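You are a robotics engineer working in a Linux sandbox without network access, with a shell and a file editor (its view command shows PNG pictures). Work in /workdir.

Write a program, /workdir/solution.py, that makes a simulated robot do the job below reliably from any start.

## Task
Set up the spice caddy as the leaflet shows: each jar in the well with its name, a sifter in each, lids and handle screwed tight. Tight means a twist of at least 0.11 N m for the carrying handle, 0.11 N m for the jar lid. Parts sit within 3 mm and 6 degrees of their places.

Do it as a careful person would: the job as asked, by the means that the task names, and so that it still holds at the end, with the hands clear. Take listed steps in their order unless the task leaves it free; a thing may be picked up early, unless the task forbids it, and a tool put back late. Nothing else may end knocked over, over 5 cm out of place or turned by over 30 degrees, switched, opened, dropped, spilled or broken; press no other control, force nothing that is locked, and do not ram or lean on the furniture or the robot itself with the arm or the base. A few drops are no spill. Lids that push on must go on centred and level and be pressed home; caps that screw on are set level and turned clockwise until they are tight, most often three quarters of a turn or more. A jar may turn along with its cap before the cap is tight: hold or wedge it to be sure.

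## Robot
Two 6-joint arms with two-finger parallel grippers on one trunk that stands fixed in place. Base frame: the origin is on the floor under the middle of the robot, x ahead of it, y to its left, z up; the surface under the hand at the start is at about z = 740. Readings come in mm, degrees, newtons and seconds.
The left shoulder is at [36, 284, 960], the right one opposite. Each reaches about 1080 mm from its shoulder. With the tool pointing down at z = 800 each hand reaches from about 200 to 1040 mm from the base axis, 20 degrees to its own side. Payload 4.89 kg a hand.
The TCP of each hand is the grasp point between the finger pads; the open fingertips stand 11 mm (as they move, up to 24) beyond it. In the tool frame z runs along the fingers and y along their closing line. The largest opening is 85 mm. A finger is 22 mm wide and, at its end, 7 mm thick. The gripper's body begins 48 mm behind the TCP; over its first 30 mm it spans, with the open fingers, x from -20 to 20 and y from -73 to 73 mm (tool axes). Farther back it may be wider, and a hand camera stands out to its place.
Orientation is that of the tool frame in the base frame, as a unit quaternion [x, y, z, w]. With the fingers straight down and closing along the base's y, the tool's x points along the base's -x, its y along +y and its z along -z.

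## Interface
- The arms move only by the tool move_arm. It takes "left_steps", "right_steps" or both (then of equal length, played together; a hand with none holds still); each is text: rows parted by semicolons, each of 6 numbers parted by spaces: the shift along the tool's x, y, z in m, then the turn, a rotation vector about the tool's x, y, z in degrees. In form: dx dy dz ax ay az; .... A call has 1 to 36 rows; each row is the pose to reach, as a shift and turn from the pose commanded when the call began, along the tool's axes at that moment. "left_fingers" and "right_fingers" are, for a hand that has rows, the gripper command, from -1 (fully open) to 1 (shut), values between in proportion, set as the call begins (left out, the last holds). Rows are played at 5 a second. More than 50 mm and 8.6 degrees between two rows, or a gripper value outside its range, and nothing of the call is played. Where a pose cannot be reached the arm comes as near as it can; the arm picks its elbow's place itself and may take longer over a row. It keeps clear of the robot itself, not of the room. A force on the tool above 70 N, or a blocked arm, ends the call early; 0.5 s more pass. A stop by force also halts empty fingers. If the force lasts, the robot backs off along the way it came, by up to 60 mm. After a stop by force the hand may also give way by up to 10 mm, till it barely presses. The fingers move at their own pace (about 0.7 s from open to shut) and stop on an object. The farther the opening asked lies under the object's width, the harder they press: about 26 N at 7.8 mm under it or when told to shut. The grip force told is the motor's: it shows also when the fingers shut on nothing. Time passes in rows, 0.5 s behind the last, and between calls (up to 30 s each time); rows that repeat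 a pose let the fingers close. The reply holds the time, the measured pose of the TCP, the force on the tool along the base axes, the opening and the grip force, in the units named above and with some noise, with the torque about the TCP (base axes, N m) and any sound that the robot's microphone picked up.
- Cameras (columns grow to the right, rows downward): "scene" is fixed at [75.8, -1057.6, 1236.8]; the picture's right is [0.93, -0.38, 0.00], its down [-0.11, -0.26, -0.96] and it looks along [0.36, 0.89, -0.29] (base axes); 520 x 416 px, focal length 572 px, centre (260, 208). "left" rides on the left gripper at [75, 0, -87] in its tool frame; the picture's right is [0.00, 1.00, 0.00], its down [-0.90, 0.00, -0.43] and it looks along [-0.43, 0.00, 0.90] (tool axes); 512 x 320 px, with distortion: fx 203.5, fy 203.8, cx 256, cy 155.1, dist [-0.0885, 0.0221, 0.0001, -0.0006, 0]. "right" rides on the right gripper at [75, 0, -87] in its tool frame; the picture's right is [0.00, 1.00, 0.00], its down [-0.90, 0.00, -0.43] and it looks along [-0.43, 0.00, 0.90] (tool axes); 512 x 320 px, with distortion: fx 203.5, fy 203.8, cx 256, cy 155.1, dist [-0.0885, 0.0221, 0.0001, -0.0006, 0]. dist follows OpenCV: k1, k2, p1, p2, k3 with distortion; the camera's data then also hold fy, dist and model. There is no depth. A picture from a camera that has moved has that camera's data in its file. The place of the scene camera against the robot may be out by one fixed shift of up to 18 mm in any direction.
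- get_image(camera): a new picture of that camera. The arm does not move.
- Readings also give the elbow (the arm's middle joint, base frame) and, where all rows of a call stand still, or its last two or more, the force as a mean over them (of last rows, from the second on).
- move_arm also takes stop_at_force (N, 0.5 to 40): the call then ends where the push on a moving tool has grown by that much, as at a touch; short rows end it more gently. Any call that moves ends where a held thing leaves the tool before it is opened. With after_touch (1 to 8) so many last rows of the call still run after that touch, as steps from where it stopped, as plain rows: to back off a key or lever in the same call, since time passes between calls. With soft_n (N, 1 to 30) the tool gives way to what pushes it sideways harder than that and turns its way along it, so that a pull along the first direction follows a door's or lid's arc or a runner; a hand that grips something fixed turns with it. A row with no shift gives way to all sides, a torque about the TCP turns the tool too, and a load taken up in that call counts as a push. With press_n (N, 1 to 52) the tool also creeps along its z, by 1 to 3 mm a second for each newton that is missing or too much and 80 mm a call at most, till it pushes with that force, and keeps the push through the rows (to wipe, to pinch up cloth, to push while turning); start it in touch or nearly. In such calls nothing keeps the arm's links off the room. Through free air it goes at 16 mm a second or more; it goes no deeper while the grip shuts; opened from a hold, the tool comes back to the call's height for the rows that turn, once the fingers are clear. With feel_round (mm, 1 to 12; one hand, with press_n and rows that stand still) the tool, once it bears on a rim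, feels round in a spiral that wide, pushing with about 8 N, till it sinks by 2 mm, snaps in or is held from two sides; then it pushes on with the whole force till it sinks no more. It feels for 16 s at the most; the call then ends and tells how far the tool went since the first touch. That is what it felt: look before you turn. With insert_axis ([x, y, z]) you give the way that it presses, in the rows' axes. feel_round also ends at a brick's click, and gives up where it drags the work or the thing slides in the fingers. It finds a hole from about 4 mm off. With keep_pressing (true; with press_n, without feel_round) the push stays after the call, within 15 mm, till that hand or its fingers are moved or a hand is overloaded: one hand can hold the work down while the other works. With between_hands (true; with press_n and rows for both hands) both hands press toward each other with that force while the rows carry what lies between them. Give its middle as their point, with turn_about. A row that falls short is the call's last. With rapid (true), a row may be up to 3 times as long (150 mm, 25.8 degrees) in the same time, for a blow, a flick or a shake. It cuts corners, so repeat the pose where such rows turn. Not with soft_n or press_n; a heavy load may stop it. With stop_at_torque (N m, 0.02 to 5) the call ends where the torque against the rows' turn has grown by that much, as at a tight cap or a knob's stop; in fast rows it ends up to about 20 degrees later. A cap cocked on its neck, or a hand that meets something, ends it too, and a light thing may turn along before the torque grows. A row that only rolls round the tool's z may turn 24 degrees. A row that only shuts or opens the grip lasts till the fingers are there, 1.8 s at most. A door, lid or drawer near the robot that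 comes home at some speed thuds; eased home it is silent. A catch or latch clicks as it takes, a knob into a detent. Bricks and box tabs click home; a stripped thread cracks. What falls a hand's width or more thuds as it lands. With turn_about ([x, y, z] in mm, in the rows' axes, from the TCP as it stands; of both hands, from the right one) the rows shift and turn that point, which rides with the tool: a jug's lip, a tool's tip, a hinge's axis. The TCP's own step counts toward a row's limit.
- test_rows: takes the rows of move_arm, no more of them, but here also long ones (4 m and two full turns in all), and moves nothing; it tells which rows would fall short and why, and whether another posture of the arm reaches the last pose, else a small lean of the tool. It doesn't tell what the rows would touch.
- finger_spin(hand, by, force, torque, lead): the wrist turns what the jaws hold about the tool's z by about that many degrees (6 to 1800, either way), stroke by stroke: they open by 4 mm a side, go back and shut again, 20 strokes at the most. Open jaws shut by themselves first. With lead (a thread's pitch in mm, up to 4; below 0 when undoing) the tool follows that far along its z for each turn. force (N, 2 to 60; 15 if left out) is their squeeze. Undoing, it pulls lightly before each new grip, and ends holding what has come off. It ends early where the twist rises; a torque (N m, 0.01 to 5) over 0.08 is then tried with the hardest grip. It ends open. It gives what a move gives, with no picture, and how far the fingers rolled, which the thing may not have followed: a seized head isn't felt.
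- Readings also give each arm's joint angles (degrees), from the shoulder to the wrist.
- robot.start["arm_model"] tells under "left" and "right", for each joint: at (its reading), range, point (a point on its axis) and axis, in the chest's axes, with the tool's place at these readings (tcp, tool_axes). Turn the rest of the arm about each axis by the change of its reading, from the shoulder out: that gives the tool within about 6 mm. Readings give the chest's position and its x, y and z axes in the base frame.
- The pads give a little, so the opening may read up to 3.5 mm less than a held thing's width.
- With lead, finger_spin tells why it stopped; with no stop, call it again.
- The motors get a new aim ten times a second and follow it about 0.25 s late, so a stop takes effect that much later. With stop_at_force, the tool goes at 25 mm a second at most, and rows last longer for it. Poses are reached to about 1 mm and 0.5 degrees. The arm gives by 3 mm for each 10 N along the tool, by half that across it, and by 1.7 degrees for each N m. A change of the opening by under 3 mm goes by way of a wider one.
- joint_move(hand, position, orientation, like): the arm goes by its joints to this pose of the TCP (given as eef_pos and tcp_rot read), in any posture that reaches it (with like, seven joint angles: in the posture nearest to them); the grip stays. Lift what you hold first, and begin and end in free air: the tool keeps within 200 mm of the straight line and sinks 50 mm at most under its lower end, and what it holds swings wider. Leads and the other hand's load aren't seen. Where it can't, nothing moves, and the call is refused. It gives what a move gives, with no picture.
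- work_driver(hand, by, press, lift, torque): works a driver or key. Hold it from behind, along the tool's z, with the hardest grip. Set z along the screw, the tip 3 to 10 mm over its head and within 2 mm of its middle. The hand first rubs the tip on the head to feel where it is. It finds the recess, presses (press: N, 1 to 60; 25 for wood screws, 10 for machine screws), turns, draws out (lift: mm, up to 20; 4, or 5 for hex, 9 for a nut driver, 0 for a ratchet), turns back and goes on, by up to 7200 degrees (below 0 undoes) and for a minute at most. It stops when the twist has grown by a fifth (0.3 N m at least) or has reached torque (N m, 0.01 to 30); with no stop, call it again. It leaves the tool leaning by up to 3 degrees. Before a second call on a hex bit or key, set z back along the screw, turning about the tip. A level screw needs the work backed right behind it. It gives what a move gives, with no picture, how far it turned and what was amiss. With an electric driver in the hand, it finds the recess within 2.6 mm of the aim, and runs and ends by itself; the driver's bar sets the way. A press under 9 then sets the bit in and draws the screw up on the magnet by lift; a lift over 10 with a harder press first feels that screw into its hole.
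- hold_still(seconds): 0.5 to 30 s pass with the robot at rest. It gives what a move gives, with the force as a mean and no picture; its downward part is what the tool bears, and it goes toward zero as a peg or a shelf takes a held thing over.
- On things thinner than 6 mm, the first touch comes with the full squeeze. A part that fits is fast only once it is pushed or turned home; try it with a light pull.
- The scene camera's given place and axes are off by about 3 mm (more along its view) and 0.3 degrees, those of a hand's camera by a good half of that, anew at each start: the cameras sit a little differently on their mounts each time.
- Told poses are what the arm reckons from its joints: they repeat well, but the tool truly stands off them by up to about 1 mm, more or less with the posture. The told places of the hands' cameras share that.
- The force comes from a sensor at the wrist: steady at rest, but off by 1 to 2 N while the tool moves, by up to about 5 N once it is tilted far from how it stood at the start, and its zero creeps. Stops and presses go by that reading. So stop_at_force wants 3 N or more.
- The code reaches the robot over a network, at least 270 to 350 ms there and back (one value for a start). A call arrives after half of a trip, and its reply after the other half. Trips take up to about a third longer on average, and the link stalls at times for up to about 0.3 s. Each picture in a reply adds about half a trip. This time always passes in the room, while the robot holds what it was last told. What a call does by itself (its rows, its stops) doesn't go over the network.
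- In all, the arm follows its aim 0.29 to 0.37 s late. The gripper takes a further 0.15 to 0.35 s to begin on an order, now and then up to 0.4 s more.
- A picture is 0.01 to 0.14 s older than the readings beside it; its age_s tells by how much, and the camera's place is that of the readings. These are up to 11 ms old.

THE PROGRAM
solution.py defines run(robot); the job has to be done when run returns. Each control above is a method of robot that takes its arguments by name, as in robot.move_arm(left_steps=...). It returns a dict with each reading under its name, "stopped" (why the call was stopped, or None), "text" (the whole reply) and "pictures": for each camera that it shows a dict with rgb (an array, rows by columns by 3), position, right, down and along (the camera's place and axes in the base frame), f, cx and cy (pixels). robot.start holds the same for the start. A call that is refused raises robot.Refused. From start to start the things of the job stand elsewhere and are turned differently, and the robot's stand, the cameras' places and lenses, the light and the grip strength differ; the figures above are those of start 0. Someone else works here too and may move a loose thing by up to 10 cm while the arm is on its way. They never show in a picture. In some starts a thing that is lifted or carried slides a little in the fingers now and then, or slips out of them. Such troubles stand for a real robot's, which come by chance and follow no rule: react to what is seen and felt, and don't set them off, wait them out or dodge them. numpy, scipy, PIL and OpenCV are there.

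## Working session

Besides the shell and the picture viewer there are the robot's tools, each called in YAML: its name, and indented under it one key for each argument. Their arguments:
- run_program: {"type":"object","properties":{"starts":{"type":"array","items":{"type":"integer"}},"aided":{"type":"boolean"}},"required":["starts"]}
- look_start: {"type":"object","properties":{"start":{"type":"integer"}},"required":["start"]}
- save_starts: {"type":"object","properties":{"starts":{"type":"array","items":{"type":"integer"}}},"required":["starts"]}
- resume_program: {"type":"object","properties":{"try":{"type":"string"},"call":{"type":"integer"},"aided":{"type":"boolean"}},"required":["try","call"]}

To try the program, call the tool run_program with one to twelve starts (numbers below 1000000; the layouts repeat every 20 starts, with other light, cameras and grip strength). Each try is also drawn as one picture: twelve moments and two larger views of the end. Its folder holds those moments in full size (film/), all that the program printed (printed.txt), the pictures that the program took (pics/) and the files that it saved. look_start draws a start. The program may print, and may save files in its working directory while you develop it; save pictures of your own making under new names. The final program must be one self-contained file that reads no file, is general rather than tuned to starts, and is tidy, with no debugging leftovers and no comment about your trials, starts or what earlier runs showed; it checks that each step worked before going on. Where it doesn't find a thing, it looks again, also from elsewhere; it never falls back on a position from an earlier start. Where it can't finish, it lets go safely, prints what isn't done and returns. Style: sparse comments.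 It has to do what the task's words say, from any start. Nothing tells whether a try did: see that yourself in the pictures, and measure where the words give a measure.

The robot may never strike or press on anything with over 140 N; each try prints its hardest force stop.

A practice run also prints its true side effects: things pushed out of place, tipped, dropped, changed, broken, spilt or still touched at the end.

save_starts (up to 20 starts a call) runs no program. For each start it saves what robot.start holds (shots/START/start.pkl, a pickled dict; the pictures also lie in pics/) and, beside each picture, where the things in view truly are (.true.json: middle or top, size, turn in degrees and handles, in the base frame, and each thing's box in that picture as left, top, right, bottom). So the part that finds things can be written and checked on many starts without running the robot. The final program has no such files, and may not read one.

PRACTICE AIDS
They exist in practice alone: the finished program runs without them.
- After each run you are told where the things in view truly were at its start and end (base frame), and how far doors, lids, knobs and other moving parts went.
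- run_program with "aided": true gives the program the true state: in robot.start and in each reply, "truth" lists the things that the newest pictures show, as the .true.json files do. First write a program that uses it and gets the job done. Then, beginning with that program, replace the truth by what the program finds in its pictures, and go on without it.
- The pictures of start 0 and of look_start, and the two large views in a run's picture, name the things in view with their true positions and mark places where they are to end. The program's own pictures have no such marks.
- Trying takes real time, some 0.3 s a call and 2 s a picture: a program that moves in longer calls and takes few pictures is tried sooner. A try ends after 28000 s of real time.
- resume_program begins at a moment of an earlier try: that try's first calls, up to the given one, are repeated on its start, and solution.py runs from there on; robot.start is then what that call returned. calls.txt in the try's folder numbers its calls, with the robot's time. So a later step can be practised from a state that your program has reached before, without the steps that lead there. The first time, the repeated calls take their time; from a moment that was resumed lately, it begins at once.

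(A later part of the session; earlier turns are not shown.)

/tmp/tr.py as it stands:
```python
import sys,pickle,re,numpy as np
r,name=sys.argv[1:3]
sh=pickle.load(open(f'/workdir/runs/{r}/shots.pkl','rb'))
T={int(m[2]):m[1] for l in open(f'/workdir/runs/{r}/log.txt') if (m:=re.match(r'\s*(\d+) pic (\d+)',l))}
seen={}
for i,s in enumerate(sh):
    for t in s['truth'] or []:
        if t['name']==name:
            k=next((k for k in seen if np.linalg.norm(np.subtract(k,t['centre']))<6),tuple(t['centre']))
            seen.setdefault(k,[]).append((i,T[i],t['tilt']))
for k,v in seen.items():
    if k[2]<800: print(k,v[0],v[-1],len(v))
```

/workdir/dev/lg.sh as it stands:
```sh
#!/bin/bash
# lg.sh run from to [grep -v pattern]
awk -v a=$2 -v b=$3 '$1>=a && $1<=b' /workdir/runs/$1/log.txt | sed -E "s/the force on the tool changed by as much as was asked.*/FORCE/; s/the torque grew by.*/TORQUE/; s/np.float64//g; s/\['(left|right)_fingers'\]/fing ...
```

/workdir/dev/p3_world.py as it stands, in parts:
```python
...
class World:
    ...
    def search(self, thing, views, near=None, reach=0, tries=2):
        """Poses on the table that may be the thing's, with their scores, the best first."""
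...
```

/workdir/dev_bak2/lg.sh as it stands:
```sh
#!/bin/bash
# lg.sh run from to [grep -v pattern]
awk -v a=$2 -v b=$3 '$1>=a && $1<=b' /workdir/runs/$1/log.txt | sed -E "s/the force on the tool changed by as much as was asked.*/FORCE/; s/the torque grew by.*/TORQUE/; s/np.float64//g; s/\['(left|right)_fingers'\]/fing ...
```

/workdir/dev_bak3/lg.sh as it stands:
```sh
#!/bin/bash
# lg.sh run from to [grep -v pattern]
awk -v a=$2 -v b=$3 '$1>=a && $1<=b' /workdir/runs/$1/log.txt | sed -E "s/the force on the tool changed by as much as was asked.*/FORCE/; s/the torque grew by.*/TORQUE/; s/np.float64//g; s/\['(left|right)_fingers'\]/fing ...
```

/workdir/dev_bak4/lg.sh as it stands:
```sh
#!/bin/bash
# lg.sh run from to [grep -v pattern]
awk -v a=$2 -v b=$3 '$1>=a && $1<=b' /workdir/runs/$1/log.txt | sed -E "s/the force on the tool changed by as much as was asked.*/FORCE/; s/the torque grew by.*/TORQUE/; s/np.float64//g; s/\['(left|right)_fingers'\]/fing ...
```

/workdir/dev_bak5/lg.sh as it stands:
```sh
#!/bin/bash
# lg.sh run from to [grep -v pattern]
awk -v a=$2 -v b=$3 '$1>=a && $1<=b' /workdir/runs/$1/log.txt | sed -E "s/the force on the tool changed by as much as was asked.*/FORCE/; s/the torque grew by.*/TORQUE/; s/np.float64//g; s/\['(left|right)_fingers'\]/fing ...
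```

run_program:
  starts: [2,4,6,8,9,11,12,13,14,15,17,20]
  aided: true

```text
start 2: the program ran to its end; ended at 531 s after 250 calls; force stops 0; side effects: none; picture: runs/027_start2/film.png
truly, at the start (base frame, mm): spice caddy middle [516.0, 30.0, 771.0], turned 19.0 degrees; paprika jar middle [780.0, 245.0, 802.0], turned 50.0 degrees; sifter insert middle [530.0, 340.0, 750.0], turned 159.0 degrees; chives jar middle [792.0, -184.0, 802.0], turned 164.0 degrees; sifter insert middle [608.0, 290.0, 759.0], turned 91.0 degrees; garlic jar middle [805.0, 171.0, 802.0], turned 1.0 degrees; sifter insert middle [756.0, 383.0, 759.0], turned -165.0 degrees; pepper jar middle [745.0, 70.0, 802.0], turned -90.0 degrees; sifter insert middle [626.0, 406.0, 747.0], turned -161.0 degrees; carrying handle middle [764.0, -5.0, 827.0], turned 109.0 degrees; jar lid middle [510.0, -259.0, 752.0], turned -130.0 degrees; jar lid middle [846.0, -255.0, 758.0], turned 23.0 degrees; jar lid middle [673.0, -366.0, 752.0], turned -2.0 degrees; jar lid middle [618.0, -299.0, 764.0], turned 26.0 degrees; short walnut board middle [685.0, 25.0, 752.0], turned -90.0 degrees
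truly, at the end (base frame, mm): spice caddy middle [516.0, 30.0, 771.0], turned 19.0 degrees; paprika jar middle [396.0, -12.0, 802.0], turned 109.0 degrees; sifter insert middle [529.0, 340.0, 750.0], turned 160.0 degrees; chives jar middle [465.0, 13.0, 805.0], turned 109.0 degrees; sifter insert middle [608.0, 290.0, 759.0], turned 91.0 degrees; garlic jar middle [562.0, 48.0, 810.0], turned -71.0 degrees; sifter insert middle [756.0, 383.0, 759.0], turned -165.0 degrees; pepper jar middle [633.0, 71.0, 813.0], turned -71.0 degrees; sifter insert middle [626.0, 406.0, 747.0], turned -161.0 degrees; carrying handle middle [511.0, 30.0, 859.0], turned -156.0 degrees; jar lid middle [510.0, -259.0, 752.0], turned -130.0 degrees; jar lid middle [846.0, -255.0, 758.0], turned 23.0 degrees; jar lid middle [673.0, -366.0, 752.0], turned -2.0 degrees; jar lid middle [618.0, -299.0, 764.0], turned 26.0 degrees
Setback: the handle slipped out of the fingers.
Setback: the garlic jar slipped out of the fingers.
Setback: the chives jar slipped out of the fingers.
Setback: the pepper jar slipped out of the fingers.
Setback: the paprika jar slipped out of the fingers.
Handle and jars are in.

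start 4: the program ran to its end; ended at 1033 s after 421 calls; force stops 0; side effects: none; picture: runs/027_start4/film.png
truly, at the start (base frame, mm): spice caddy middle [597.0, -18.0, 773.0], turned -123.0 degrees; paprika jar middle [821.0, -46.0, 802.0], turned 95.0 degrees; sifter insert middle [738.0, 203.0, 759.0], turned -171.0 degrees; chives jar middle [849.0, -389.0, 802.0], turned 45.0 degrees; sifter insert middle [803.0, 210.0, 759.0], turned 115.0 degrees; garlic jar middle [780.0, 99.0, 802.0], turned -91.0 degrees; sifter insert middle [583.0, 210.0, 759.0], turned -31.0 degrees; pepper jar middle [692.0, 296.0, 802.0], turned -143.0 degrees; sifter insert middle [606.0, 298.0, 759.0], turned -33.0 degrees; carrying handle middle [761.0, -351.0, 827.0], turned -118.0 degrees; jar lid middle [678.0, -419.0, 752.0], turned -110.0 degrees; jar lid middle [610.0, -321.0, 764.0], turned 103.0 degrees; jar lid middle [546.0, -231.0, 752.0], turned 19.0 degrees; jar lid middle [748.0, -275.0, 764.0], turned 32.0 degrees; short walnut board middle [718.0, -36.0, 752.0], turned -91.0 degrees
truly, at the end (base frame, mm): spice caddy middle [584.0, -24.0, 773.0], turned -121.0 degrees; paprika jar middle [822.0, -46.0, 802.0], turned 95.0 degrees; sifter insert middle [738.0, 203.0, 759.0], turned -171.0 degrees; chives jar middle [615.0, 16.0, 809.0], turned -1.0 degrees; sifter insert middle [803.0, 210.0, 759.0], turned 115.0 degrees; garlic jar middle [554.0, -68.0, 808.0], turned -31.0 degrees; sifter insert middle [583.0, 210.0, 759.0], turned -31.0 degrees; pepper jar middle [693.0, 296.0, 802.0], turned -143.0 degrees; sifter insert middle [606.0, 298.0, 759.0], turned -33.0 degrees; carrying handle middle [579.0, -24.0, 860.0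], turned -62.0 degrees; jar lid middle [678.0, -419.0, 752.0], turned -110.0 degrees; jar lid middle [610.0, -321.0, 764.0], turned 103.0 degrees; jar lid middle [546.0, -231.0, 752.0], turned 19.0 degrees; jar lid middle [748.0, -275.0, 764.0], turned 32.0 degrees
Setback: the handle slipped out of the fingers.
Setback: the handle slipped out of the fingers.
Setback: the garlic jar slipped out of the fingers.
Setback: the chives jar slipped out of the fingers.
Setback: the chives jar could not be reached.
Setback: the chives jar could not be reached.
Setback: the chives jar could not be reached.
Setback: the chives jar could not be reached.
Setback: the chives jar could not be reached.
Setback: there is no free spot for the chives jar.
Setback: there is no free spot for the chives jar.
Not done: put the chives jar in its well; put the pepper jar in its well; put the paprika jar in its well.

start 6: the program ran to its end; ended at 1383 s after 593 calls; force stops 0; side effects: none; picture: runs/027_start6/film.png
truly, at the start (base frame, mm): spice caddy middle [523.0, 73.0, 771.0], turned -18.0 degrees; paprika jar middle [600.0, -280.0, 802.0], turned 104.0 degrees; sifter insert middle [566.0, 344.0, 753.0], turned -152.0 degrees; chives jar middle [814.0, -332.0, 802.0], turned 136.0 degrees; sifter insert middle [808.0, 203.0, 759.0], turned -113.0 degrees; garlic jar middle [589.0, -109.0, 802.0], turned -59.0 degrees; sifter insert middle [675.0, -102.0, 759.0], turned 163.0 degrees; pepper jar middle [772.0, 281.0, 802.0], turned -37.0 degrees; sifter insert middle [691.0, 319.0, 759.0], turned 113.0 degrees; carrying handle middle [812.0, 23.0, 827.0], turned 103.0 degrees; jar lid middle [526.0, -365.0, 758.0], turned -90.0 degrees; jar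 lid middle [685.0, -180.0, 764.0], turned -63.0 degrees; jar lid middle [715.0, -398.0, 760.0], turned -109.0 degrees; jar lid middle [769.0, -233.0, 764.0], turned -87.0 degrees; short walnut board middle [685.0, -25.0, 752.0], turned -90.0 degrees
truly, at the end (base frame, mm): spice caddy middle [523.0, 73.0, 771.0], turned -18.0 degrees; paprika jar middle [600.0, -280.0, 802.0], turned 104.0 degrees; sifter insert middle [566.0, 344.0, 753.0], turned -152.0 degrees; chives jar middle [814.0, -332.0, 802.0], turned 136.0 degrees; sifter insert middle [808.0, 203.0, 759.0], turned -113.0 degrees; garlic jar middle [589.0, -109.0, 802.0], turned -59.0 degrees; sifter insert middle [675.0, -102.0, 759.0], turned 163.0 degrees; pepper jar middle [772.0, 281.0, 802.0], turned -37.0 degrees; sifter insert middle [691.0, 319.0, 759.0], turned 113.0 degrees; carrying handle middle [440.0, 78.0, 792.0], turned -110.0 degrees; jar lid middle [526.0, -365.0, 758.0], turned -90.0 degrees; jar lid middle [685.0, -180.0, 764.0], turned -63.0 degrees; jar lid middle [715.0, -398.0, 760.0], turned -109.0 degrees; jar lid middle [769.0, -233.0, 764.0], turned -87.0 degrees
Setback: the handle slipped out of the fingers.
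Setback: the handle slipped out of the fingers.
Setback: the handle was not found.
Setback: the handle was not found.
Setback: the handle was not found.
Setback: the handle was not found.
Setback: the handle was not found.
Not done: set the handle on its stud; tighten the handle; put the garlic jar in its well; put the chives jar in its well; put the pepper jar in its well; put the paprika jar in its well.

start 8: the program ran to its end; ended at 1510 s after 581 calls; force stops 0; side effects: none; picture: runs/027_start8/film.png
truly, at the start (base frame, mm): spice caddy middle [675.0, -25.0, 775.0], turned -90.0 degrees; paprika jar middle [723.0, -304.0, 802.0], turned 31.0 degrees; sifter insert middle [568.0, -39.0, 747.0], turned -72.0 degrees; chives jar middle [764.0, -231.0, 802.0], turned 32.0 degrees; sifter insert middle [789.0, 328.0, 759.0], turned -129.0 degrees; garlic jar middle [507.0, 252.0, 762.0], turned -80.0 degrees; sifter insert middle [862.0, -20.0, 759.0], turned 161.0 degrees; pepper jar middle [821.0, 211.0, 802.0], turned -40.0 degrees; sifter insert middle [575.0, 165.0, 747.0], turned 20.0 degrees; carrying handle middle [511.0, -139.0, 753.0], turned 94.0 degrees; jar lid middle [588.0, -354.0, 762.0], turned 141.0 degrees; jar lid middle [587.0, -212.0, 761.0], turned -4.0 degrees; jar lid middle [870.0, -363.0, 764.0], turned -120.0 degrees; jar lid middle [736.0, -380.0, 764.0], turned -127.0 degrees; short walnut board middle [735.0, -25.0, 752.0], turned -90.0 degrees
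truly, at the end (base frame, mm): spice caddy middle [675.0, -25.0, 775.0], turned -90.0 degrees; paprika jar middle [723.0, -304.0, 802.0], turned 31.0 degrees; sifter insert middle [577.0, -33.0, 747.0], turned -63.0 degrees; chives jar middle [652.0, 28.0, 811.0], turned -92.0 degrees; sifter insert middle [790.0, 328.0, 759.0], turned -129.0 degrees; garlic jar middle [675.0, -77.0, 812.0], turned 0.0 degrees; sifter insert middle [863.0, -20.0, 759.0], turned 161.0 degrees; pepper jar middle [822.0, 211.0, 802.0], turned -40.0 degrees; sifter insert middle [575.0, 165.0, 747.0], turned 20.0 degrees; carrying handle middle [675.0, -25.0, 863.0], turned 68.0 degrees; jar lid middle [588.0, -354.0, 761.0], turned 141.0 degrees; jar lid middle [587.0, -212.0, 761.0], turned -4.0 degrees; jar lid middle [870.0, -363.0, 764.0], turned -120.0 degrees; jar lid middle [736.0, -380.0, 764.0], turned -127.0 degrees
Setback: the handle slipped out of the fingers.
Setback: the handle slipped out of the fingers.
Setback: the garlic jar slipped out of the fingers.
Setback: the chives jar slipped out of the fingers.
Setback: the chives jar could not be reached.
Setback: the chives jar could not be reached.
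Setback: the chives jar is not where it was.
Setback: the chives jar was not gripped squarely.
Setback: the chives jar was not gripped squarely.
Setback: the chives jar does not stay in one place.
Not done: put the chives jar in its well; put the pepper jar in its well; put the paprika jar in its well.

start 9: the program ran to its end; ended at 1551 s after 522 calls; force stops 0; side effects: none; picture: runs/027_start9/film.png
truly, at the start (base frame, mm): spice caddy middle [599.0, -29.0, 775.0], turned 93.0 degrees; paprika jar middle [710.0, 124.0, 802.0], turned 58.0 degrees; sifter insert middle [754.0, 200.0, 759.0], turned -67.0 degrees; chives jar middle [738.0, -170.0, 802.0], turned -115.0 degrees; sifter insert middle [485.0, 321.0, 753.0], turned 119.0 degrees; garlic jar middle [624.0, 411.0, 762.0], turned -118.0 degrees; sifter insert middle [600.0, 193.0, 759.0], turned -132.0 degrees; pepper jar middle [717.0, -11.0, 802.0], turned -54.0 degrees; sifter insert middle [484.0, 121.0, 754.0], turned -118.0 degrees; carrying handle middle [580.0, -268.0, 827.0], turned 58.0 degrees; jar lid middle [487.0, -221.0, 761.0], turned -90.0 degrees; jar lid middle [482.0, -341.0, 760.0], turned -33.0 degrees; jar lid middle [464.0, -31.0, 752.0], turned -30.0 degrees; jar lid middle [741.0, -342.0, 764.0], turned -20.0 degrees; short walnut board middle [635.0, -25.0, 752.0], turned -90.0 degrees
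truly, at the end (base frame, mm): spice caddy middle [600.0, -29.0, 775.0], turned 93.0 degrees; paprika jar middle [710.0, 124.0, 802.0], turned 58.0 degrees; sifter insert middle [754.0, 200.0, 759.0], turned -67.0 degrees; chives jar middle [739.0, -170.0, 802.0], turned -115.0 degrees; sifter insert middle [484.0, 321.0, 753.0], turned 119.0 degrees; garlic jar middle [484.0, 22.0, 771.0], turned 0.0 degrees; sifter insert middle [600.0, 193.0, 759.0], turned -132.0 degrees; pepper jar middle [717.0, -11.0, 802.0], turned -54.0 degrees; sifter insert middle [483.0, 123.0, 753.0], turned -125.0 degrees; carrying handle middle [600.0, -29.0, 863.0], turned 88.0 degrees; jar lid middle [487.0, -222.0, 761.0], turned -90.0 degrees; jar lid middle [482.0, -341.0, 759.0], turned -34.0 degrees; jar lid middle [419.0, -28.0, 752.0], turned -23.0 degrees; jar lid middle [742.0, -342.0, 764.0], turned -20.0 degrees
Setback: the handle slipped out of the fingers.
Setback: the handle could not be reached.
Setback: the handle could not be reached.
Setback: the handle slipped out of the fingers.
Setback: the right arm was stopped (stopped in row 1 (right hand): the held thing left the tool; the commanded pose is now the measured one).
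Setback: the handle slipped out of the fingers.
Setback: the garlic jar slipped out of the fingers.
Setback: the garlic jar slipped out of the fingers.
Setback: the garlic jar is not where it was.
Setback: there is no free spot for the garlic jar.
Setback: there is no free spot for the garlic jar.
Not done: put the garlic jar in its well; put the chives jar in its well; put the pepper jar in its well; put the paprika jar in its well.

start 11: the program ran to its end; ended at 1561 s after 632 calls; force stops 0; side effects: caddy handle on the floor; picture: runs/027_start11/film.png
truly, at the start (base frame, mm): spice caddy middle [625.0, 75.0, 775.0], turned -90.0 degrees; paprika jar middle [476.0, -187.0, 762.0], turned -91.0 degrees; sifter insert middle [761.0, 117.0, 759.0], turned 150.0 degrees; chives jar middle [766.0, -23.0, 802.0], turned -80.0 degrees; sifter insert middle [784.0, 344.0, 759.0], turned 77.0 degrees; garlic jar middle [768.0, 214.0, 802.0], turned 38.0 degrees; sifter insert middle [687.0, 406.0, 759.0], turned 162.0 degrees; pepper jar middle [512.0, 243.0, 790.0], turned -119.0 degrees; sifter insert middle [551.0, 325.0, 759.0], turned 119.0 degrees; carrying handle middle [910.0, -238.0, 753.0], turned 85.0 degrees; jar lid middle [525.0, 52.0, 758.0], turned 133.0 degrees; jar lid middle [605.0, -296.0, 760.0], turned 26.0 degrees; jar lid middle [764.0, -125.0, 764.0], turned -127.0 degrees; jar lid middle [713.0, -213.0, 764.0], turned -108.0 degrees; short walnut board middle [685.0, 75.0, 752.0], turned -90.0 degrees
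truly, at the end (base frame, mm): spice caddy middle [625.0, 75.0, 775.0], turned -90.0 degrees; paprika jar middle [476.0, -187.0, 762.0], turned -91.0 degrees; sifter insert middle [761.0, 117.0, 759.0], turned 150.0 degrees; chives jar middle [766.0, -23.0, 802.0], turned -80.0 degrees; sifter insert middle [784.0, 344.0, 759.0], turned 77.0 degrees; garlic jar middle [768.0, 214.0, 802.0], turned 38.0 degrees; sifter insert middle [687.0, 406.0, 759.0], turned 162.0 degrees; pepper jar middle [512.0, 243.0, 790.0], turned -119.0 degrees; sifter insert middle [551.0, 325.0, 759.0], turned 119.0 degrees; jar lid middle [529.0, 78.0, 759.0], turned -55.0 degrees; jar lid middle [605.0, -296.0, 760.0], turned 25.0 degrees; jar lid middle [764.0, -125.0, 764.0], turned -127.0 degrees; jar lid middle [713.0, -213.0, 764.0], turned -108.0 degrees
Setback: the handle slipped out of the fingers.
Setback: the handle slipped out of the fingers.
Setback: the handle slipped out of the fingers.
Setback: the handle is not where it was.
Setback: the handle was not found.
Setback: the handle was not found.
Setback: the handle was not found.
Not done: set the handle on its stud; tighten the handle; put the garlic jar in its well; put the chives jar in its well; put the pepper jar in its well; put the paprika jar in its well.

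start 12: the program ran to its end; ended at 1394 s after 526 calls; force stops 0; side effects: none; picture: runs/027_start12/film.png
truly, at the start (base frame, mm): spice caddy middle [521.0, 104.0, 771.0], turned -138.0 degrees; paprika jar middle [548.0, 294.0, 802.0], turned 152.0 degrees; sifter insert middle [679.0, 428.0, 759.0], turned 146.0 degrees; chives jar middle [927.0, -173.0, 762.0], turned 161.0 degrees; sifter insert middle [620.0, 496.0, 753.0], turned 167.0 degrees; garlic jar middle [765.0, 411.0, 802.0], turned -136.0 degrees; sifter insert middle [678.0, 272.0, 759.0], turned 7.0 degrees; pepper jar middle [788.0, 155.0, 802.0], turned 150.0 degrees; sifter insert middle [763.0, 494.0, 754.0], turned -48.0 degrees; carrying handle middle [672.0, -74.0, 827.0], turned 159.0 degrees; jar lid middle [570.0, -74.0, 764.0], turned 115.0 degrees; jar lid middle [666.0, -156.0, 764.0], turned 107.0 degrees; jar lid middle [746.0, -249.0, 759.0], turned -132.0 degrees; jar lid middle [518.0, -188.0, 752.0], turned 165.0 degrees; short walnut board middle [685.0, 125.0, 752.0], turned -90.0 degrees; spice caddy leaflet middle [949.0, 142.0, 873.0], turned -93.0 degrees
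truly, at the end (base frame, mm): spice caddy middle [518.0, 103.0, 771.0], turned -138.0 degrees; paprika jar middle [548.0, 295.0, 802.0], turned 152.0 degrees; sifter insert middle [679.0, 428.0, 759.0], turned 146.0 degrees; chives jar middle [554.0, 136.0, 810.0], turned 42.0 degrees; sifter insert middle [620.0, 497.0, 753.0], turned 168.0 degrees; garlic jar middle [477.0, 68.0, 805.0], turned 132.0 degrees; sifter insert middle [678.0, 272.0, 759.0], turned 7.0 degrees; pepper jar middle [423.0, 17.0, 802.0], turned 132.0 degrees; sifter insert middle [763.0, 495.0, 753.0], turned -49.0 degrees; carrying handle middle [513.0, 103.0, 859.0], turned 114.0 degrees; jar lid middle [570.0, -73.0, 764.0], turned 115.0 degrees; jar lid middle [666.0, -156.0, 764.0], turned 107.0 degrees; jar lid middle [746.0, -250.0, 759.0], turned -132.0 degrees; jar lid middle [518.0, -188.0, 752.0], turned 165.0 degrees
Setback: the handle slipped out of the fingers.
Setback: the handle slipped out of the fingers.
Setback: the handle slipped out of the fingers.
Setback: the garlic jar slipped out of the fingers.
Setback: the chives jar slipped out of the fingers.
Setback: the fingers met something on the way to the chives jar.
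Setback: the chives jar does not stay in one place.
Setback: the chives jar was not gripped squarely.
Setback: the chives jar was not gripped squarely.
Setback: the pepper jar slipped out of the fingers.
Not done: put the pepper jar in its well; put the paprika jar in its well.

start 13: the program ran to its end; ended at 1345 s after 582 calls; force stops 0; side effects: caddy handle on the floor; picture: runs/027_start13/film.png
truly, at the start (base frame, mm): spice caddy middle [486.0, 94.0, 772.0], turned 48.0 degrees; paprika jar middle [812.0, -172.0, 790.0], turned -46.0 degrees; sifter insert middle [694.0, 79.0, 759.0], turned 168.0 degrees; chives jar middle [684.0, 154.0, 802.0], turned -137.0 degrees; sifter insert middle [648.0, 347.0, 759.0], turned 132.0 degrees; garlic jar middle [670.0, 229.0, 802.0], turned -147.0 degrees; sifter insert middle [483.0, 394.0, 754.0], turned 52.0 degrees; pepper jar middle [748.0, 353.0, 802.0], turned -21.0 degrees; sifter insert middle [566.0, 426.0, 759.0], turned -156.0 degrees; carrying handle middle [599.0, -113.0, 827.0], turned -91.0 degrees; jar lid middle [487.0, -235.0, 759.0], turned 65.0 degrees; jar lid middle [687.0, -272.0, 758.0], turned 154.0 degrees; jar lid middle [746.0, -17.0, 764.0], turned 44.0 degrees; jar lid middle [538.0, -160.0, 764.0], turned -73.0 degrees; short walnut board middle [635.0, 107.0, 752.0], turned -89.0 degrees
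truly, at the end (base frame, mm): spice caddy middle [486.0, 94.0, 772.0], turned 48.0 degrees; paprika jar middle [812.0, -172.0, 790.0], turned -46.0 degrees; sifter insert middle [694.0, 79.0, 759.0], turned 168.0 degrees; chives jar middle [684.0, 154.0, 802.0], turned -137.0 degrees; sifter insert middle [648.0, 347.0, 759.0], turned 132.0 degrees; garlic jar middle [670.0, 229.0, 802.0], turned -147.0 degrees; sifter insert middle [483.0, 394.0, 754.0], turned 52.0 degrees; pepper jar middle [748.0, 353.0, 802.0], turned -21.0 degrees; sifter insert middle [566.0, 426.0, 759.0], turned -156.0 degrees; jar lid middle [487.0, -235.0, 759.0], turned 65.0 degrees; jar lid middle [687.0, -272.0, 758.0], turned 154.0 degrees; jar lid middle [746.0, -17.0, 764.0], turned 44.0 degrees; jar lid middle [538.0, -160.0, 764.0], turned -73.0 degrees
Setback: the handle slipped out of the fingers.
Setback: the handle slipped out of the fingers.
Setback: the handle was not gripped squarely.
Setback: the handle was not found.
Setback: the handle was not found.
Setback: the handle was not found.
Setback: the handle was not found.
Not done: set the handle on its stud; tighten the handle; put the garlic jar in its well; put the chives jar in its well; put the pepper jar in its well; put the paprika jar in its well.

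start 14: the program ran to its end; ended at 778 s after 331 calls; force stops 0; side effects: none; picture: runs/027_start14/film.png
truly, at the start (base frame, mm): spice caddy middle [489.0, 66.0, 772.0], turned -156.0 degrees; paprika jar middle [703.0, -88.0, 802.0], turned 88.0 degrees; sifter insert middle [533.0, 212.0, 759.0], turned -80.0 degrees; chives jar middle [516.0, -211.0, 802.0], turned 7.0 degrees; sifter insert middle [570.0, 362.0, 759.0], turned 135.0 degrees; garlic jar middle [750.0, 185.0, 802.0], turned 70.0 degrees; sifter insert middle [712.0, 348.0, 759.0], turned -156.0 degrees; pepper jar middle [619.0, -101.0, 802.0], turned 165.0 degrees; sifter insert middle [496.0, 275.0, 759.0], turned -71.0 degrees; carrying handle middle [787.0, -241.0, 815.0], turned -11.0 degrees; jar lid middle [730.0, -316.0, 764.0], turned 164.0 degrees; jar lid middle [481.0, -102.0, 759.0], turned 145.0 degrees; jar lid middle [484.0, -277.0, 760.0], turned -165.0 degrees; jar lid middle [637.0, -323.0, 764.0], turned -170.0 degrees; short walnut board middle [635.0, 25.0, 752.0], turned -90.0 degrees; spice caddy leaflet middle [901.0, 46.0, 873.0], turned -91.0 degrees
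truly, at the end (base frame, mm): spice caddy middle [488.0, 67.0, 772.0], turned -156.0 degrees; paprika jar middle [703.0, -88.0, 802.0], turned 88.0 degrees; sifter insert middle [533.0, 212.0, 759.0], turned -80.0 degrees; chives jar middle [522.0, 83.0, 827.0], turned -159.0 degrees; sifter insert middle [570.0, 362.0, 759.0], turned 135.0 degrees; garlic jar middle [439.0, 46.0, 806.0], turned 114.0 degrees; sifter insert middle [712.0, 348.0, 759.0], turned -156.0 degrees; pepper jar middle [619.0, -101.0, 802.0], turned 165.0 degrees; sifter insert middle [496.0, 275.0, 759.0], turned -71.0 degrees; carrying handle middle [483.0, 67.0, 860.0], turned -49.0 degrees; jar lid middle [730.0, -316.0, 764.0], turned 164.0 degrees; jar lid middle [481.0, -102.0, 759.0], turned 145.0 degrees; jar lid middle [484.0, -277.0, 760.0], turned -165.0 degrees; jar lid middle [637.0, -323.0, 764.0], turned -170.0 degrees
Setback: the handle slipped out of the fingers.
Setback: the handle slipped out of the fingers.
Setback: the garlic jar slipped out of the fingers.
Setback: the chives jar slipped out of the fingers.
Setback: the chives jar could not be reached.
Setback: the chives jar could not be reached.
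Setback: the chives jar could not be reached.
Setback: the chives jar could not be reached.
Setback: the chives jar could not be reached.
Setback: the chives jar could not be reached.
Not done: put the chives jar in its well; put the pepper jar in its well; put the paprika jar in its well.

start 15: the program ran to its end; ended at 725 s after 330 calls; force stops 0; side effects: none; picture: runs/027_start15/film.png
truly, at the start (base frame, mm): spice caddy middle [602.0, 46.0, 773.0], turned -117.0 degrees; paprika jar middle [855.0, -14.0, 802.0], turned -45.0 degrees; sifter insert middle [744.0, 395.0, 753.0], turned 66.0 degrees; chives jar middle [846.0, -174.0, 802.0], turned -93.0 degrees; sifter insert middle [614.0, 364.0, 759.0], turned 123.0 degrees; garlic jar middle [637.0, 264.0, 802.0], turned -163.0 degrees; sifter insert middle [569.0, 284.0, 747.0], turned -152.0 degrees; pepper jar middle [822.0, 158.0, 802.0], turned -103.0 degrees; sifter insert middle [770.0, 334.0, 759.0], turned -117.0 degrees; carrying handle middle [743.0, -243.0, 827.0], turned -104.0 degrees; jar lid middle [773.0, -3.0, 764.0], turned 119.0 degrees; jar lid middle [687.0, -369.0, 752.0], turned -125.0 degrees; jar lid middle [659.0, -181.0, 764.0], turned 0.0 degrees; jar lid middle [920.0, -245.0, 752.0], turned -31.0 degrees; short walnut board middle [735.0, 25.0, 752.0], turned -90.0 degrees
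truly, at the end (base frame, mm): spice caddy middle [603.0, 47.0, 773.0], turned -118.0 degrees; paprika jar middle [660.0, 158.0, 813.0], turned -28.0 degrees; sifter insert middle [745.0, 396.0, 753.0], turned 68.0 degrees; chives jar middle [625.0, 93.0, 811.0], turned 152.0 degrees; sifter insert middle [614.0, 364.0, 759.0], turned 123.0 degrees; garlic jar middle [575.0, 1.0, 808.0], turned -28.0 degrees; sifter insert middle [569.0, 284.0, 747.0], turned -152.0 degrees; pepper jar middle [542.0, -64.0, 806.0], turned 152.0 degrees; sifter insert middle [770.0, 334.0, 759.0], turned -117.0 degrees; carrying handle middle [598.0, 47.0, 861.0], turned 152.0 degrees; jar lid middle [773.0, -3.0, 764.0], turned 120.0 degrees; jar lid middle [687.0, -369.0, 752.0], turned -125.0 degrees; jar lid middle [659.0, -181.0, 764.0], turned 0.0 degrees; jar lid middle [920.0, -245.0, 752.0], turned -31.0 degrees
Setback: the handle slipped out of the fingers.
Setback: the handle slipped out of the fingers.
Setback: the garlic jar slipped out of the fingers.
Setback: the chives jar slipped out of the fingers.
Setback: the pepper jar slipped out of the fingers.
Setback: the paprika jar slipped out of the fingers.
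Handle and jars are in.

start 17: the program ran to its end; ended at 1524 s after 629 calls; force stops 0; side effects: none; picture: runs/027_start17/film.png
truly, at the start (base frame, mm): spice caddy middle [552.0, 147.0, 775.0], turned -96.0 degrees; paprika jar middle [793.0, 155.0, 802.0], turned 127.0 degrees; sifter insert middle [650.0, 517.0, 747.0], turned 55.0 degrees; chives jar middle [669.0, 75.0, 802.0], turned -17.0 degrees; sifter insert middle [683.0, 323.0, 759.0], turned 3.0 degrees; garlic jar middle [694.0, 222.0, 802.0], turned -173.0 degrees; sifter insert middle [808.0, 286.0, 759.0], turned 130.0 degrees; pepper jar middle [778.0, 384.0, 802.0], turned 50.0 degrees; sifter insert middle [585.0, 501.0, 750.0], turned -79.0 degrees; carrying handle middle [653.0, 146.0, 827.0], turned 73.0 degrees; jar lid middle [654.0, -29.0, 764.0], turned -79.0 degrees; jar lid middle [762.0, -188.0, 764.0], turned 78.0 degrees; jar lid middle [787.0, -102.0, 764.0], turned -142.0 degrees; jar lid middle [599.0, -147.0, 764.0], turned 57.0 degrees; short walnut board middle [685.0, 125.0, 752.0], turned -90.0 degrees
truly, at the end (base frame, mm): spice caddy middle [546.0, 146.0, 775.0], turned -96.0 degrees; paprika jar middle [793.0, 155.0, 802.0], turned 127.0 degrees; sifter insert middle [650.0, 517.0, 747.0], turned 55.0 degrees; chives jar middle [564.0, 195.0, 816.0], turned 177.0 degrees; sifter insert middle [683.0, 323.0, 759.0], turned 3.0 degrees; garlic jar middle [532.0, 95.0, 809.0], turned 84.0 degrees; sifter insert middle [808.0, 286.0, 759.0], turned 130.0 degrees; pepper jar middle [778.0, 384.0, 802.0], turned 50.0 degrees; sifter insert middle [585.0, 501.0, 749.0], turned -80.0 degrees; carrying handle middle [527.0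, 146.0, 861.0], turned -144.0 degrees; jar lid middle [654.0, -29.0, 764.0], turned -79.0 degrees; jar lid middle [762.0, -188.0, 764.0], turned 78.0 degrees; jar lid middle [787.0, -102.0, 764.0], turned -142.0 degrees; jar lid middle [599.0, -147.0, 764.0], turned 57.0 degrees
Setback: the handle slipped out of the fingers.
Setback: the handle slipped out of the fingers.
Setback: the handle was not gripped squarely.
Setback: the garlic jar slipped out of the fingers.
Setback: the chives jar slipped out of the fingers.
Setback: the chives jar does not stay in one place.
Setback: the fingers met something on the way to the chives jar.
Setback: the chives jar was not found.
Setback: the chives jar is not where it was.
Setback: the chives jar does not stay in one place.
Not done: put the chives jar in its well; put the pepper jar in its well; put the paprika jar in its well.

start 20: the program ran to its end; ended at 605 s after 276 calls; force stops 0; side effects: none; picture: runs/027_start20/film.png
truly, at the start (base frame, mm): spice caddy middle [575.0, 75.0, 775.0], turned -90.0 degrees; paprika jar middle [703.0, -18.0, 802.0], turned -177.0 degrees; sifter insert middle [534.0, 460.0, 747.0], turned -118.0 degrees; chives jar middle [630.0, -195.0, 802.0], turned 62.0 degrees; sifter insert middle [625.0, 463.0, 747.0], turned 75.0 degrees; garlic jar middle [740.0, 50.0, 802.0], turned 24.0 degrees; sifter insert middle [468.0, 325.0, 747.0], turned 82.0 degrees; pepper jar middle [661.0, 265.0, 802.0], turned 59.0 degrees; sifter insert middle [714.0, 398.0, 759.0], turned -11.0 degrees; carrying handle middle [717.0, -117.0, 827.0], turned -3.0 degrees; jar lid middle [477.0, 3.0, 758.0], turned -168.0 degrees; jar lid middle [723.0, -210.0,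 764.0], turned -110.0 degrees; jar lid middle [653.0, -300.0, 759.0], turned 31.0 degrees; jar lid middle [486.0, -67.0, 761.0], turned -16.0 degrees; short walnut board middle [635.0, 75.0, 752.0], turned -90.0 degrees; green napkin middle [724.0, -659.0, 757.0], its own corners [[809.0, -718.0, 743.0], [740.0, -671.0, 740.0], [624.0, -586.0, 741.0], [725.0, -709.0, 780.0]], 19% lying open
truly, at the end (base frame, mm): spice caddy middle [575.0, 75.0, 775.0], turned -90.0 degrees; paprika jar middle [575.0, 202.0, 812.0], turned 180.0 degrees; sifter insert middle [534.0, 460.0, 747.0], turned -118.0 degrees; chives jar middle [575.0, 127.0, 812.0], turned 0.0 degrees; sifter insert middle [625.0, 463.0, 747.0], turned 75.0 degrees; garlic jar middle [575.0, 23.0, 812.0], turned 90.0 degrees; sifter insert middle [468.0, 325.0, 747.0], turned 82.0 degrees; pepper jar middle [575.0, -50.0, 812.0], turned 90.0 degrees; sifter insert middle [714.0, 398.0, 759.0], turned -11.0 degrees; carrying handle middle [575.0, 75.0, 863.0], turned -123.0 degrees; jar lid middle [477.0, 3.0, 758.0], turned -168.0 degrees; jar lid middle [723.0, -210.0, 764.0], turned -110.0 degrees; jar lid middle [653.0, -300.0, 759.0], turned 30.0 degrees; jar lid middle [486.0, -67.0, 761.0], turned -16.0 degrees
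Setback: the handle slipped out of the fingers.
Setback: the handle slipped out of the fingers.
Setback: the garlic jar slipped out of the fingers.
Setback: the chives jar slipped out of the fingers.
Setback: the pepper jar slipped out of the fingers.
Setback: the paprika jar slipped out of the fingers.
Handle and jars are in.
```

```bash
cd /workdir; cat > /tmp/ns.py <<'E'
import glob,re,numpy as np
for f in sorted(glob.glob('runs/0*/log.txt')):
    L=[re.sub(r' +',' ',l) for l in open(f)]
    for i,l in enumerate(L):
        if 'SETBACK' in l and 'slipped' in l:
            if any('INJECT' in x and 'slide' not in x and 'offset' not in x for x in L[max(i-6,0):i]): continue
            g=next((x for x in L[i::-1] if "_fingers']" in x and re.search(r'w (\S+) (\S+)',x) and float(re.search(r' w (\S+) (\S+)',x)[2])>15 and float(re.search(r' w (\S+) (\S+)',x)[1])>20),None)
            p=lambda x:np.array([float(v) for v in re.search(r'\] \[([-\d. ]+)\] F',x)[1].split()]) if x and re.search(r'\] \[([-\d. ]+)\] F',x) else None
            a,b=p(g),p(L[i-1]) if 'left the tool' in L[i-1] or 'thud' in L[i-1] else None
            since=[x.split()[1] for x in L[L.index(g):i] if x.split()[1] in('plan_place','grip','insert')] if g else None
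            t=next((x for x in L[i:i+80] if 'TRUE inspect' in x),'')
            print(f[5:-8],l.split('the')[1][:-16],'dt',int(l.split()[0])-int(g.split()[0]),a,b,since,re.sub(r'err.*tilt','',t.split('inspect')[-1])[:-18] if t else '-')
E
python3 /tmp/ns.py
```

```text
015_start0  chives jar dt 5 [ 630.7 -193.7  842.7] [ 590.9   44.1 1063.6] ['plan_place'] -
015_start0  pepper jar dt 3 [ 578.7 -184.8  843. ] [ 579.2 -185.1  892.8] [] -
016_start6  sifter dt 5 [808.4 202.3 782.3] [674.5  70.2 919.2] ['plan_place'] -
016_start8  pepper jar dt 5 [ 473.2 -126.6  832.5] [ 676.4 -152.2  905.2] ['plan_place'] -
019_start12  paprika jar dt 4 [548.4 293.8 844. ] [607.1 187.9 906.7] ['plan_place'] -
019_start12  paprika jar dt 3 [495.6 363.7 774.5] [491.4 373.7 814.9] [] -
019_start12  sifter dt 6 [763.1 495.8 777.6] [761.9 441.4 910. ] ['grip'] -
019_start7  garlic jar dt 16 [635.5 503.6 773.1] [739.2 374.3 819.4] ['grip'] -
019_start8  lid dt 6 [ 580.1 -354.4  775.9] [ 596.9 -266.9  998. ] ['plan_place'] -
020_start10  sifter dt 11 [519.2 145.4 773.6] [628.3 126.9 962.9] ['plan_place', 'grip', 'grip']  sifter [596.0, 248.0, 759.0]  
020_start8  sifter dt 2 [822.1 -25.4 783.3] None []  sifter [822.0, -25.0, 759.0]  0
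022_start43  chives jar dt 3 [ 808.1 -145.3  845.7] [ 808.1 -145.3  890.3] []  chives jar [805.0, -145.0, 802.0]  0.
022_start43  chives jar dt 4 [ 806.6 -145.1  844.9] [ 772.1 -129.8  964.2] ['plan_place']  chives jar [806.0, -144.0, 802.0]  0.
022_start43  pepper jar dt 2 [ 626.2 -142.4  844.4] [ 625.6 -142.6  889.6] []  pepper jar [624.0, -146.0, 802.0]  0.
022_start43  sifter dt 6 [671.3 236.1 783.1] [648.4 159.4 877.2] ['plan_place']  sifter [665.0, 212.0, 759.0] 
022_start43  sifter dt 6 [665.4 211.8 783.3] [660.6 -42.2 940. ] ['plan_place']  sifter [664.0, 44.0, 759.0]  
022_start50  chives jar dt 4 [439.6  -8.7 832.8] [ 4.8770e+02 -1.0000e-01  1.0463e+03] ['plan_place']  chives jar [517.0, 42.0, 769.0]  86.8
022_start50  sifter dt 5 [521.1 217.8 773.5] [613.  115.6 925.9] ['plan_place']  sifter [436.0, 132.0, 747.0]  0.0
022_start50  lid dt 6 [ 523.2 -341.4  768. ] [ 628.3 -148.9  978.5] ['plan_place'] -
022_start55  sifter dt 6 [680.8 321.1 782.3] [671.6 298.2 990. ] ['plan_place']  sifter [674.0, 266.0, 759.0] 
022_start58  garlic jar dt 5 [482.6 383.5 832.4] [ 544.6  285.1 1064.3] ['plan_place']  garlic jar [492.0, 361.0, 790.0]  0.0
022_start59  handle dt 2 [ 762.2 -246.   897.9] None []  handle [762.0, -253.0, 827.0]  0
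022_start59  chives jar dt 4 [ 767.3 -139.5  845.4] [ 685.2 -108.8  964.5] ['plan_place']  chives jar [720.0, -111.0, 800.0]  41.1
025_start1  sifter dt 161 [675.8 399.2 782.4] [479.1   9.2 808. ] ['plan_place', 'grip', 'plan_place', 'insert', 'insert', 'insert', 'insert', 'insert', 'insert', 'insert', 'insert', 'insert', 'insert', 'insert', 'insert', 'plan_place', 'grip', 'plan_place', 'insert', 'insert', 'insert', 'insert', 'insert', 'insert', 'insert', 'insert', 'insert', 'insert', 'insert', 'insert', 'grip'] -
025_start13  sifter dt 7 [566.2 426.1 783.4] [513.5 132.2 935.7] ['plan_place'] -
025_start13  sifter dt 143 [422.3 224.1 771.3] [457.  184.8 904.3] ['plan_place', 'grip', 'plan_place', 'insert', 'insert', 'insert', 'insert', 'insert', 'insert', 'insert', 'insert', 'insert', 'insert', 'insert', 'insert', 'plan_place', 'grip', 'plan_place', 'insert', 'insert', 'insert', 'insert', 'insert', 'insert', 'insert', 'insert', 'insert', 'insert', 'insert', 'insert', 'grip'] -
025_start16  sifter dt 5 [696.1 237.  782.7] [476.6  81.3 993.4] ['plan_place']  sifter [614.0, 178.0, 759.0]  
025_start16  sifter dt 16 [421.8 171.1 770.6] [409.   30.  925.8] ['plan_place', 'grip', 'plan_place']  sifter [473.0, 146.0, 747.0]  
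025_start16  sifter dt 87 [ 421.2 -108.9  770.8] [406.2  31.3 909.5] ['plan_place', 'grip', 'plan_place', 'insert', 'insert', 'insert', 'insert', 'insert', 'insert', 'insert', 'insert', 'insert', 'insert', 'insert', 'insert', 'plan_place', 'grip', 'plan_place', 'insert', 'insert'] -
025_start2  sifter dt 78 [626.4 406.3 773.7] [554.   47.  913.9] ['plan_place', 'grip', 'plan_place', 'insert', 'insert', 'insert', 'insert', 'insert', 'insert', 'insert', 'insert', 'insert', 'insert', 'insert', 'insert', 'plan_place', 'grip', 'plan_place'] -
025_start7  paprika jar dt 28 [ 886.3 -230.6  775.9] [ 822.3 -335.3  875.3] ['grip']  paprika jar [919.0, -268.0, 762.0]  9
026_start1  lid dt 5 [ 559.4 -197.   780.5] [625.9 -49.2 977.2] ['plan_place']  lid [596.0, -212.0, 764.0]  0.0
026_start16  sifter dt 5 [421.8 347.  770.3] [490.8 212.8 886.9] ['plan_place'] -
026_start7  paprika jar dt 2 [ 841.5 -388.2  833.7] None []  paprika jar [892.0, -391.0, 762.0]  90
026_start7  sifter dt 4 [522.3 308.2 772.4] [529.5 284.6 864.4] ['plan_place']  sifter [684.0, 242.0, 759.0] 
027_start11  handle dt 7 [ 851.9 -303.1  771.7] [ 853.  -297.1 1016. ] ['grip']  handle [850.0, -340.0, 753.0]  87.
027_start12  handle dt 3 [351.9 178.2 771.5] [342.  175.  811.9] []  handle [409.0, 193.0, 753.0]  87.0/
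027_start9  handle dt 2 [ 413.5 -125.2  885.4] None []  handle [388.0, -59.0, 753.0]  87.
027_start9  garlic jar dt 3 [681.5 271.4 844.5] [681.5 271.6 889.2] []  garlic jar [701.0, 210.0, 774.0]  90.0
```

```bash
cd /workdir; F="pic |seated|fing|track_caddy|turned|torque|hover|rocked|STEP|plan_place|find_caddy|found |stop_at"; python3 /tmp/tr.py 027_start11 "carrying handle" | tail -4;  python3 /tmp/tr.py 027_start13 "carrying handle" | tail -5; dev/lg.sh 027_start13 160 260 "$F" 150 | tail -22; echo ==9; dev/lg.sh 027_start9 60 260 "$F" 150 | head -44
```

```text
(658.0, 329.0, 765.0) (58, '425', 87) (58, '425', 87) 1
(236.0, 125.0, 39.0) (96, '630', 66) (134, '786', 66) 39
(382.0, 141.0, 13.0) (135, '789', 87) (135, '789', 87) 1
(494.0, 238.0, 13.0) (136, '801', 87) (288, '1549', 87) 153
(408.0, 208.0, 793.0) (21, '155', 87) (21, '155', 87) 1
(402.0, 121.0, 775.0) (25, '200', 106) (28, '227', 106) 4
(422.0, 222.0, 791.0) (30, '251', 89) (30, '251', 89) 1
(421.0, 228.0, 758.0) (31, '277', 92) (32, '294', 92) 2
(252.0, 133.0, 13.0) (33, '317', 87) (263, '1336', 87) 231
 177 track handle [2.6 0.7 -0.0] 0.37
 177 TRUE pick handle [423.0, 225.0, 815.0] err [-0.4 -0.3 0.0] tilt 0.1/0 yaw -154.7/-47
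 182 left force [423.4 223.9 885.3] F [-0.6 0.4 0.4] Tz 0.010 w 58.3 0.1 
 189 grip handle [-1.4 0.2 1.6] [-0.1 0.6 0.0] ['0.56', '0.62', '0.32']
 189 TRUE held handle [479.0, 93.0, 895.0] err [0.3 -1.2 -1.3] tilt 3.1/3 yaw -42.2/-85
 192 INJECT drop handle 35.07343576496288 [-4.4 3.6]
 205 locate handle 0.10 0.29 False [-0.9 0.2 -0.3 401.6 121.9 775.3]
 205 TRUE inspect handle [402.0, 121.0, 775.0] err [-0.4 0.9 0.3] tilt 106.0/106 yaw 10.0/-122
 216 TEST [334.9 132.9 770.1] [0.8 -0.1 -0.6] right hand would fall short: row 23, 24, 25, 26, 27, 28, 29, 30 (row 23: the arm would meet the other ar
 216 TEST [334.9 132.9 764.1] [0.8 -0.1 -0.6] right hand would fall short: row 23, 24, 25, 26, 27, 28, 29, 30 (row 23: the arm would meet the other ar
 216 TEST [338.5 132.3 771.5] [0.7 -0.1 -0.7] right hand would fall short: row 26, 27, 28, 29, 30 (row 26: the arm would meet the other arm; short by 
 216 TEST [338.5 132.3 765.5] [0.7 -0.1 -0.7] right hand would fall short: row 25, 26, 27, 28, 29, 30 (row 25: the arm would meet the other arm; short
 216 plan_pick handle right 43 58.0 tilt 106
 227 track handle [-0.7 1.7 -0.0] 0.10
 227 TRUE pick handle [402.0, 121.0, 775.0] err [-1.1 2.5 0.3] tilt 106.0/106 yaw 11.8/-122
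 232 right force [339.6 131.1 774.8] F [-2.4 -2.0 1.1] Tz 0.230 w 58.1 0.0 
 237 grip handle [0.0 -0.0 0.1] [0.0 1.8 -0.0] ['0.32', '0.32']
 237 TRUE held handle [393.0, 121.0, 817.0] err [-0.7 3.1 0.5] tilt 107.7/106 yaw -7.9/-122
 251 grip handle [-0.3 -0.0 0.0] [0.0 0.4 -0.0] ['0.22', '0.24']
 251 TRUE held handle [422.0, 222.0, 791.0] err [-2.2 2.2 -0.1] tilt 90.7/89 yaw 15.6/-71
 257 right force [365.8 202.9 773.7] F [-0.3 -0.9 1.1] Tz 0.030 w 31.7 29.0 ["16 : FORCE
 257 put_aside handle [420.0 224.0 756.0] [-0.9 -0.3 0.0] left 3.7
==9
 70 locate handle 0.28 0.28 [-0.1 -1.0 0.1 537.9 -57.4 765.6] [-0.1 -1.0 0.0 537.9 -57.5 765.0]
 70 TRUE inspect handle [536.0, -58.0, 765.0] err [1.9 0.6 0.6] tilt 87.0/87 yaw -95.4/167
 70 plan_pick lid right -61 70.0 tilt 0
 85 track lid [0.2 -0.5 -0.0] 0.28
 85 TRUE pick lid [464.0, -31.0, 752.0] err [1.4 -0.1 0.0] tilt 0.0/0 yaw -1.6/-30
 85 side lid 0.06
 90 right force [465.1 -30.3 769.2] F [0.2 -0.7 0.6] Tz 0.010 w 70.0 0.0 
 95 grip lid [0.4 -0.1 0.2] [0.0 -0.0 0.0] ['0.65', '0.67']
 95 TRUE held lid [464.0, -31.0, 797.0] err [1.3 -0.1 0.1] tilt 0.1/0 yaw 13.6/-30
 101 grip lid [-0.0 -0.0 0.2] [0.0 0.0 0.0] ['0.70', '0.72']
 101 TRUE held lid [419.0, -28.0, 787.0] err [0.8 0.1 0.2] tilt 0.3/0 yaw 19.8/-24
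 106 right force [420.0 -27.4 769.1] F [0.2 -1.1 1.1] Tz 0.030 w 44.0 22.4 ["9 : FORCE
 106 put_aside lid [420.0 -28.0 752.0] [-0.0 0.0 1.0] left 4.9
 109 SETBACK the handle could not be reached
 119 locate handle 0.25 0.25 [-0.1 -1.0 0.1 535.0 -57.0 765.6] [-0.1 -1.0 0.1 535.0 -56.9 765.6]
 119 TRUE inspect handle [536.0, -58.0, 765.0] err [-1.0 1.0 0.6] tilt 87.0/87 yaw -93.5/167
 132 push handle left [550.5 -150.0 790.6] [0.0 0.0 -1.0] [-22.5 39.0 0.0]
 144 left force [550.3 -149.6 789.7] F [-0.4 0.0 0.4] Tz 0.010 w 0.0 16.2 
 148 left force [527.8 -110.5 789.4] F [0.4 -0.9 1.1] Tz 0.000 w 0.0 17.3 
 152 SETBACK the handle could not be reached
 203 plan_pick handle left -22 58.0 tilt 87
 212 track handle [-0.0 -0.2 -0.0] 0.16
 212 TRUE pick handle [526.0, -28.0, 765.0] err [4.3 -1.7 0.6] tilt 87.0/87 yaw -109.4/159
 216 left force [507.6 -91.3 778.4] F [-1.0 0.6 0.7] Tz -0.120 w 58.4 0.0 
 222 grip handle [1.3 -0.0 0.2] [0.0 2.8 0.0] ['0.21', '0.23']
 222 TRUE held handle [524.0, -37.0, 807.0] err [3.8 -0.2 1.2] tilt 89.7/87 yaw -122.0/159
 230 grip handle [1.3 0.0 0.2] [0.0 2.8 -0.0] ['0.21', '0.22']
 230 TRUE held handle [416.0, -127.0, 849.0] err [5.1 0.3 -0.5] tilt 3.0/4 yaw -120.1/88
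 236 left force [423.4 -120.1 881.3] F [0.2 -1.3 0.8] Tz -0.060 w 31.6 22.6 ["16 : FORCE
 236 put_aside handle [420.0 -128.0 815.0] [0.0 0.0 1.0] left 6.8
 246 plan_pick handle right -61 58.0 tilt 0
 250 track handle [-6.3 2.6 -0.0] 0.39
 250 TRUE pick handle [412.0, -125.0, 815.0] err [1.7 -0.4 -0.0] tilt 0.0/0 yaw -119.0/88
 255 right force [413.6 -125.2 885.4] F [-0.3 -1.1 0.8] Tz 0.030 w 58.4 0.1 
 260 right [] [413.7 -125.2 930.0] F [-0.4 -0.8 0.3] Tz 0.010 w 0.0 16.7 ['1 : the held thing left the tool; the commanded pose is now the measured on
 260 SETBACK the right arm was stopped (1 : the held thing left the tool; the commanded pose is now the measured one)
```

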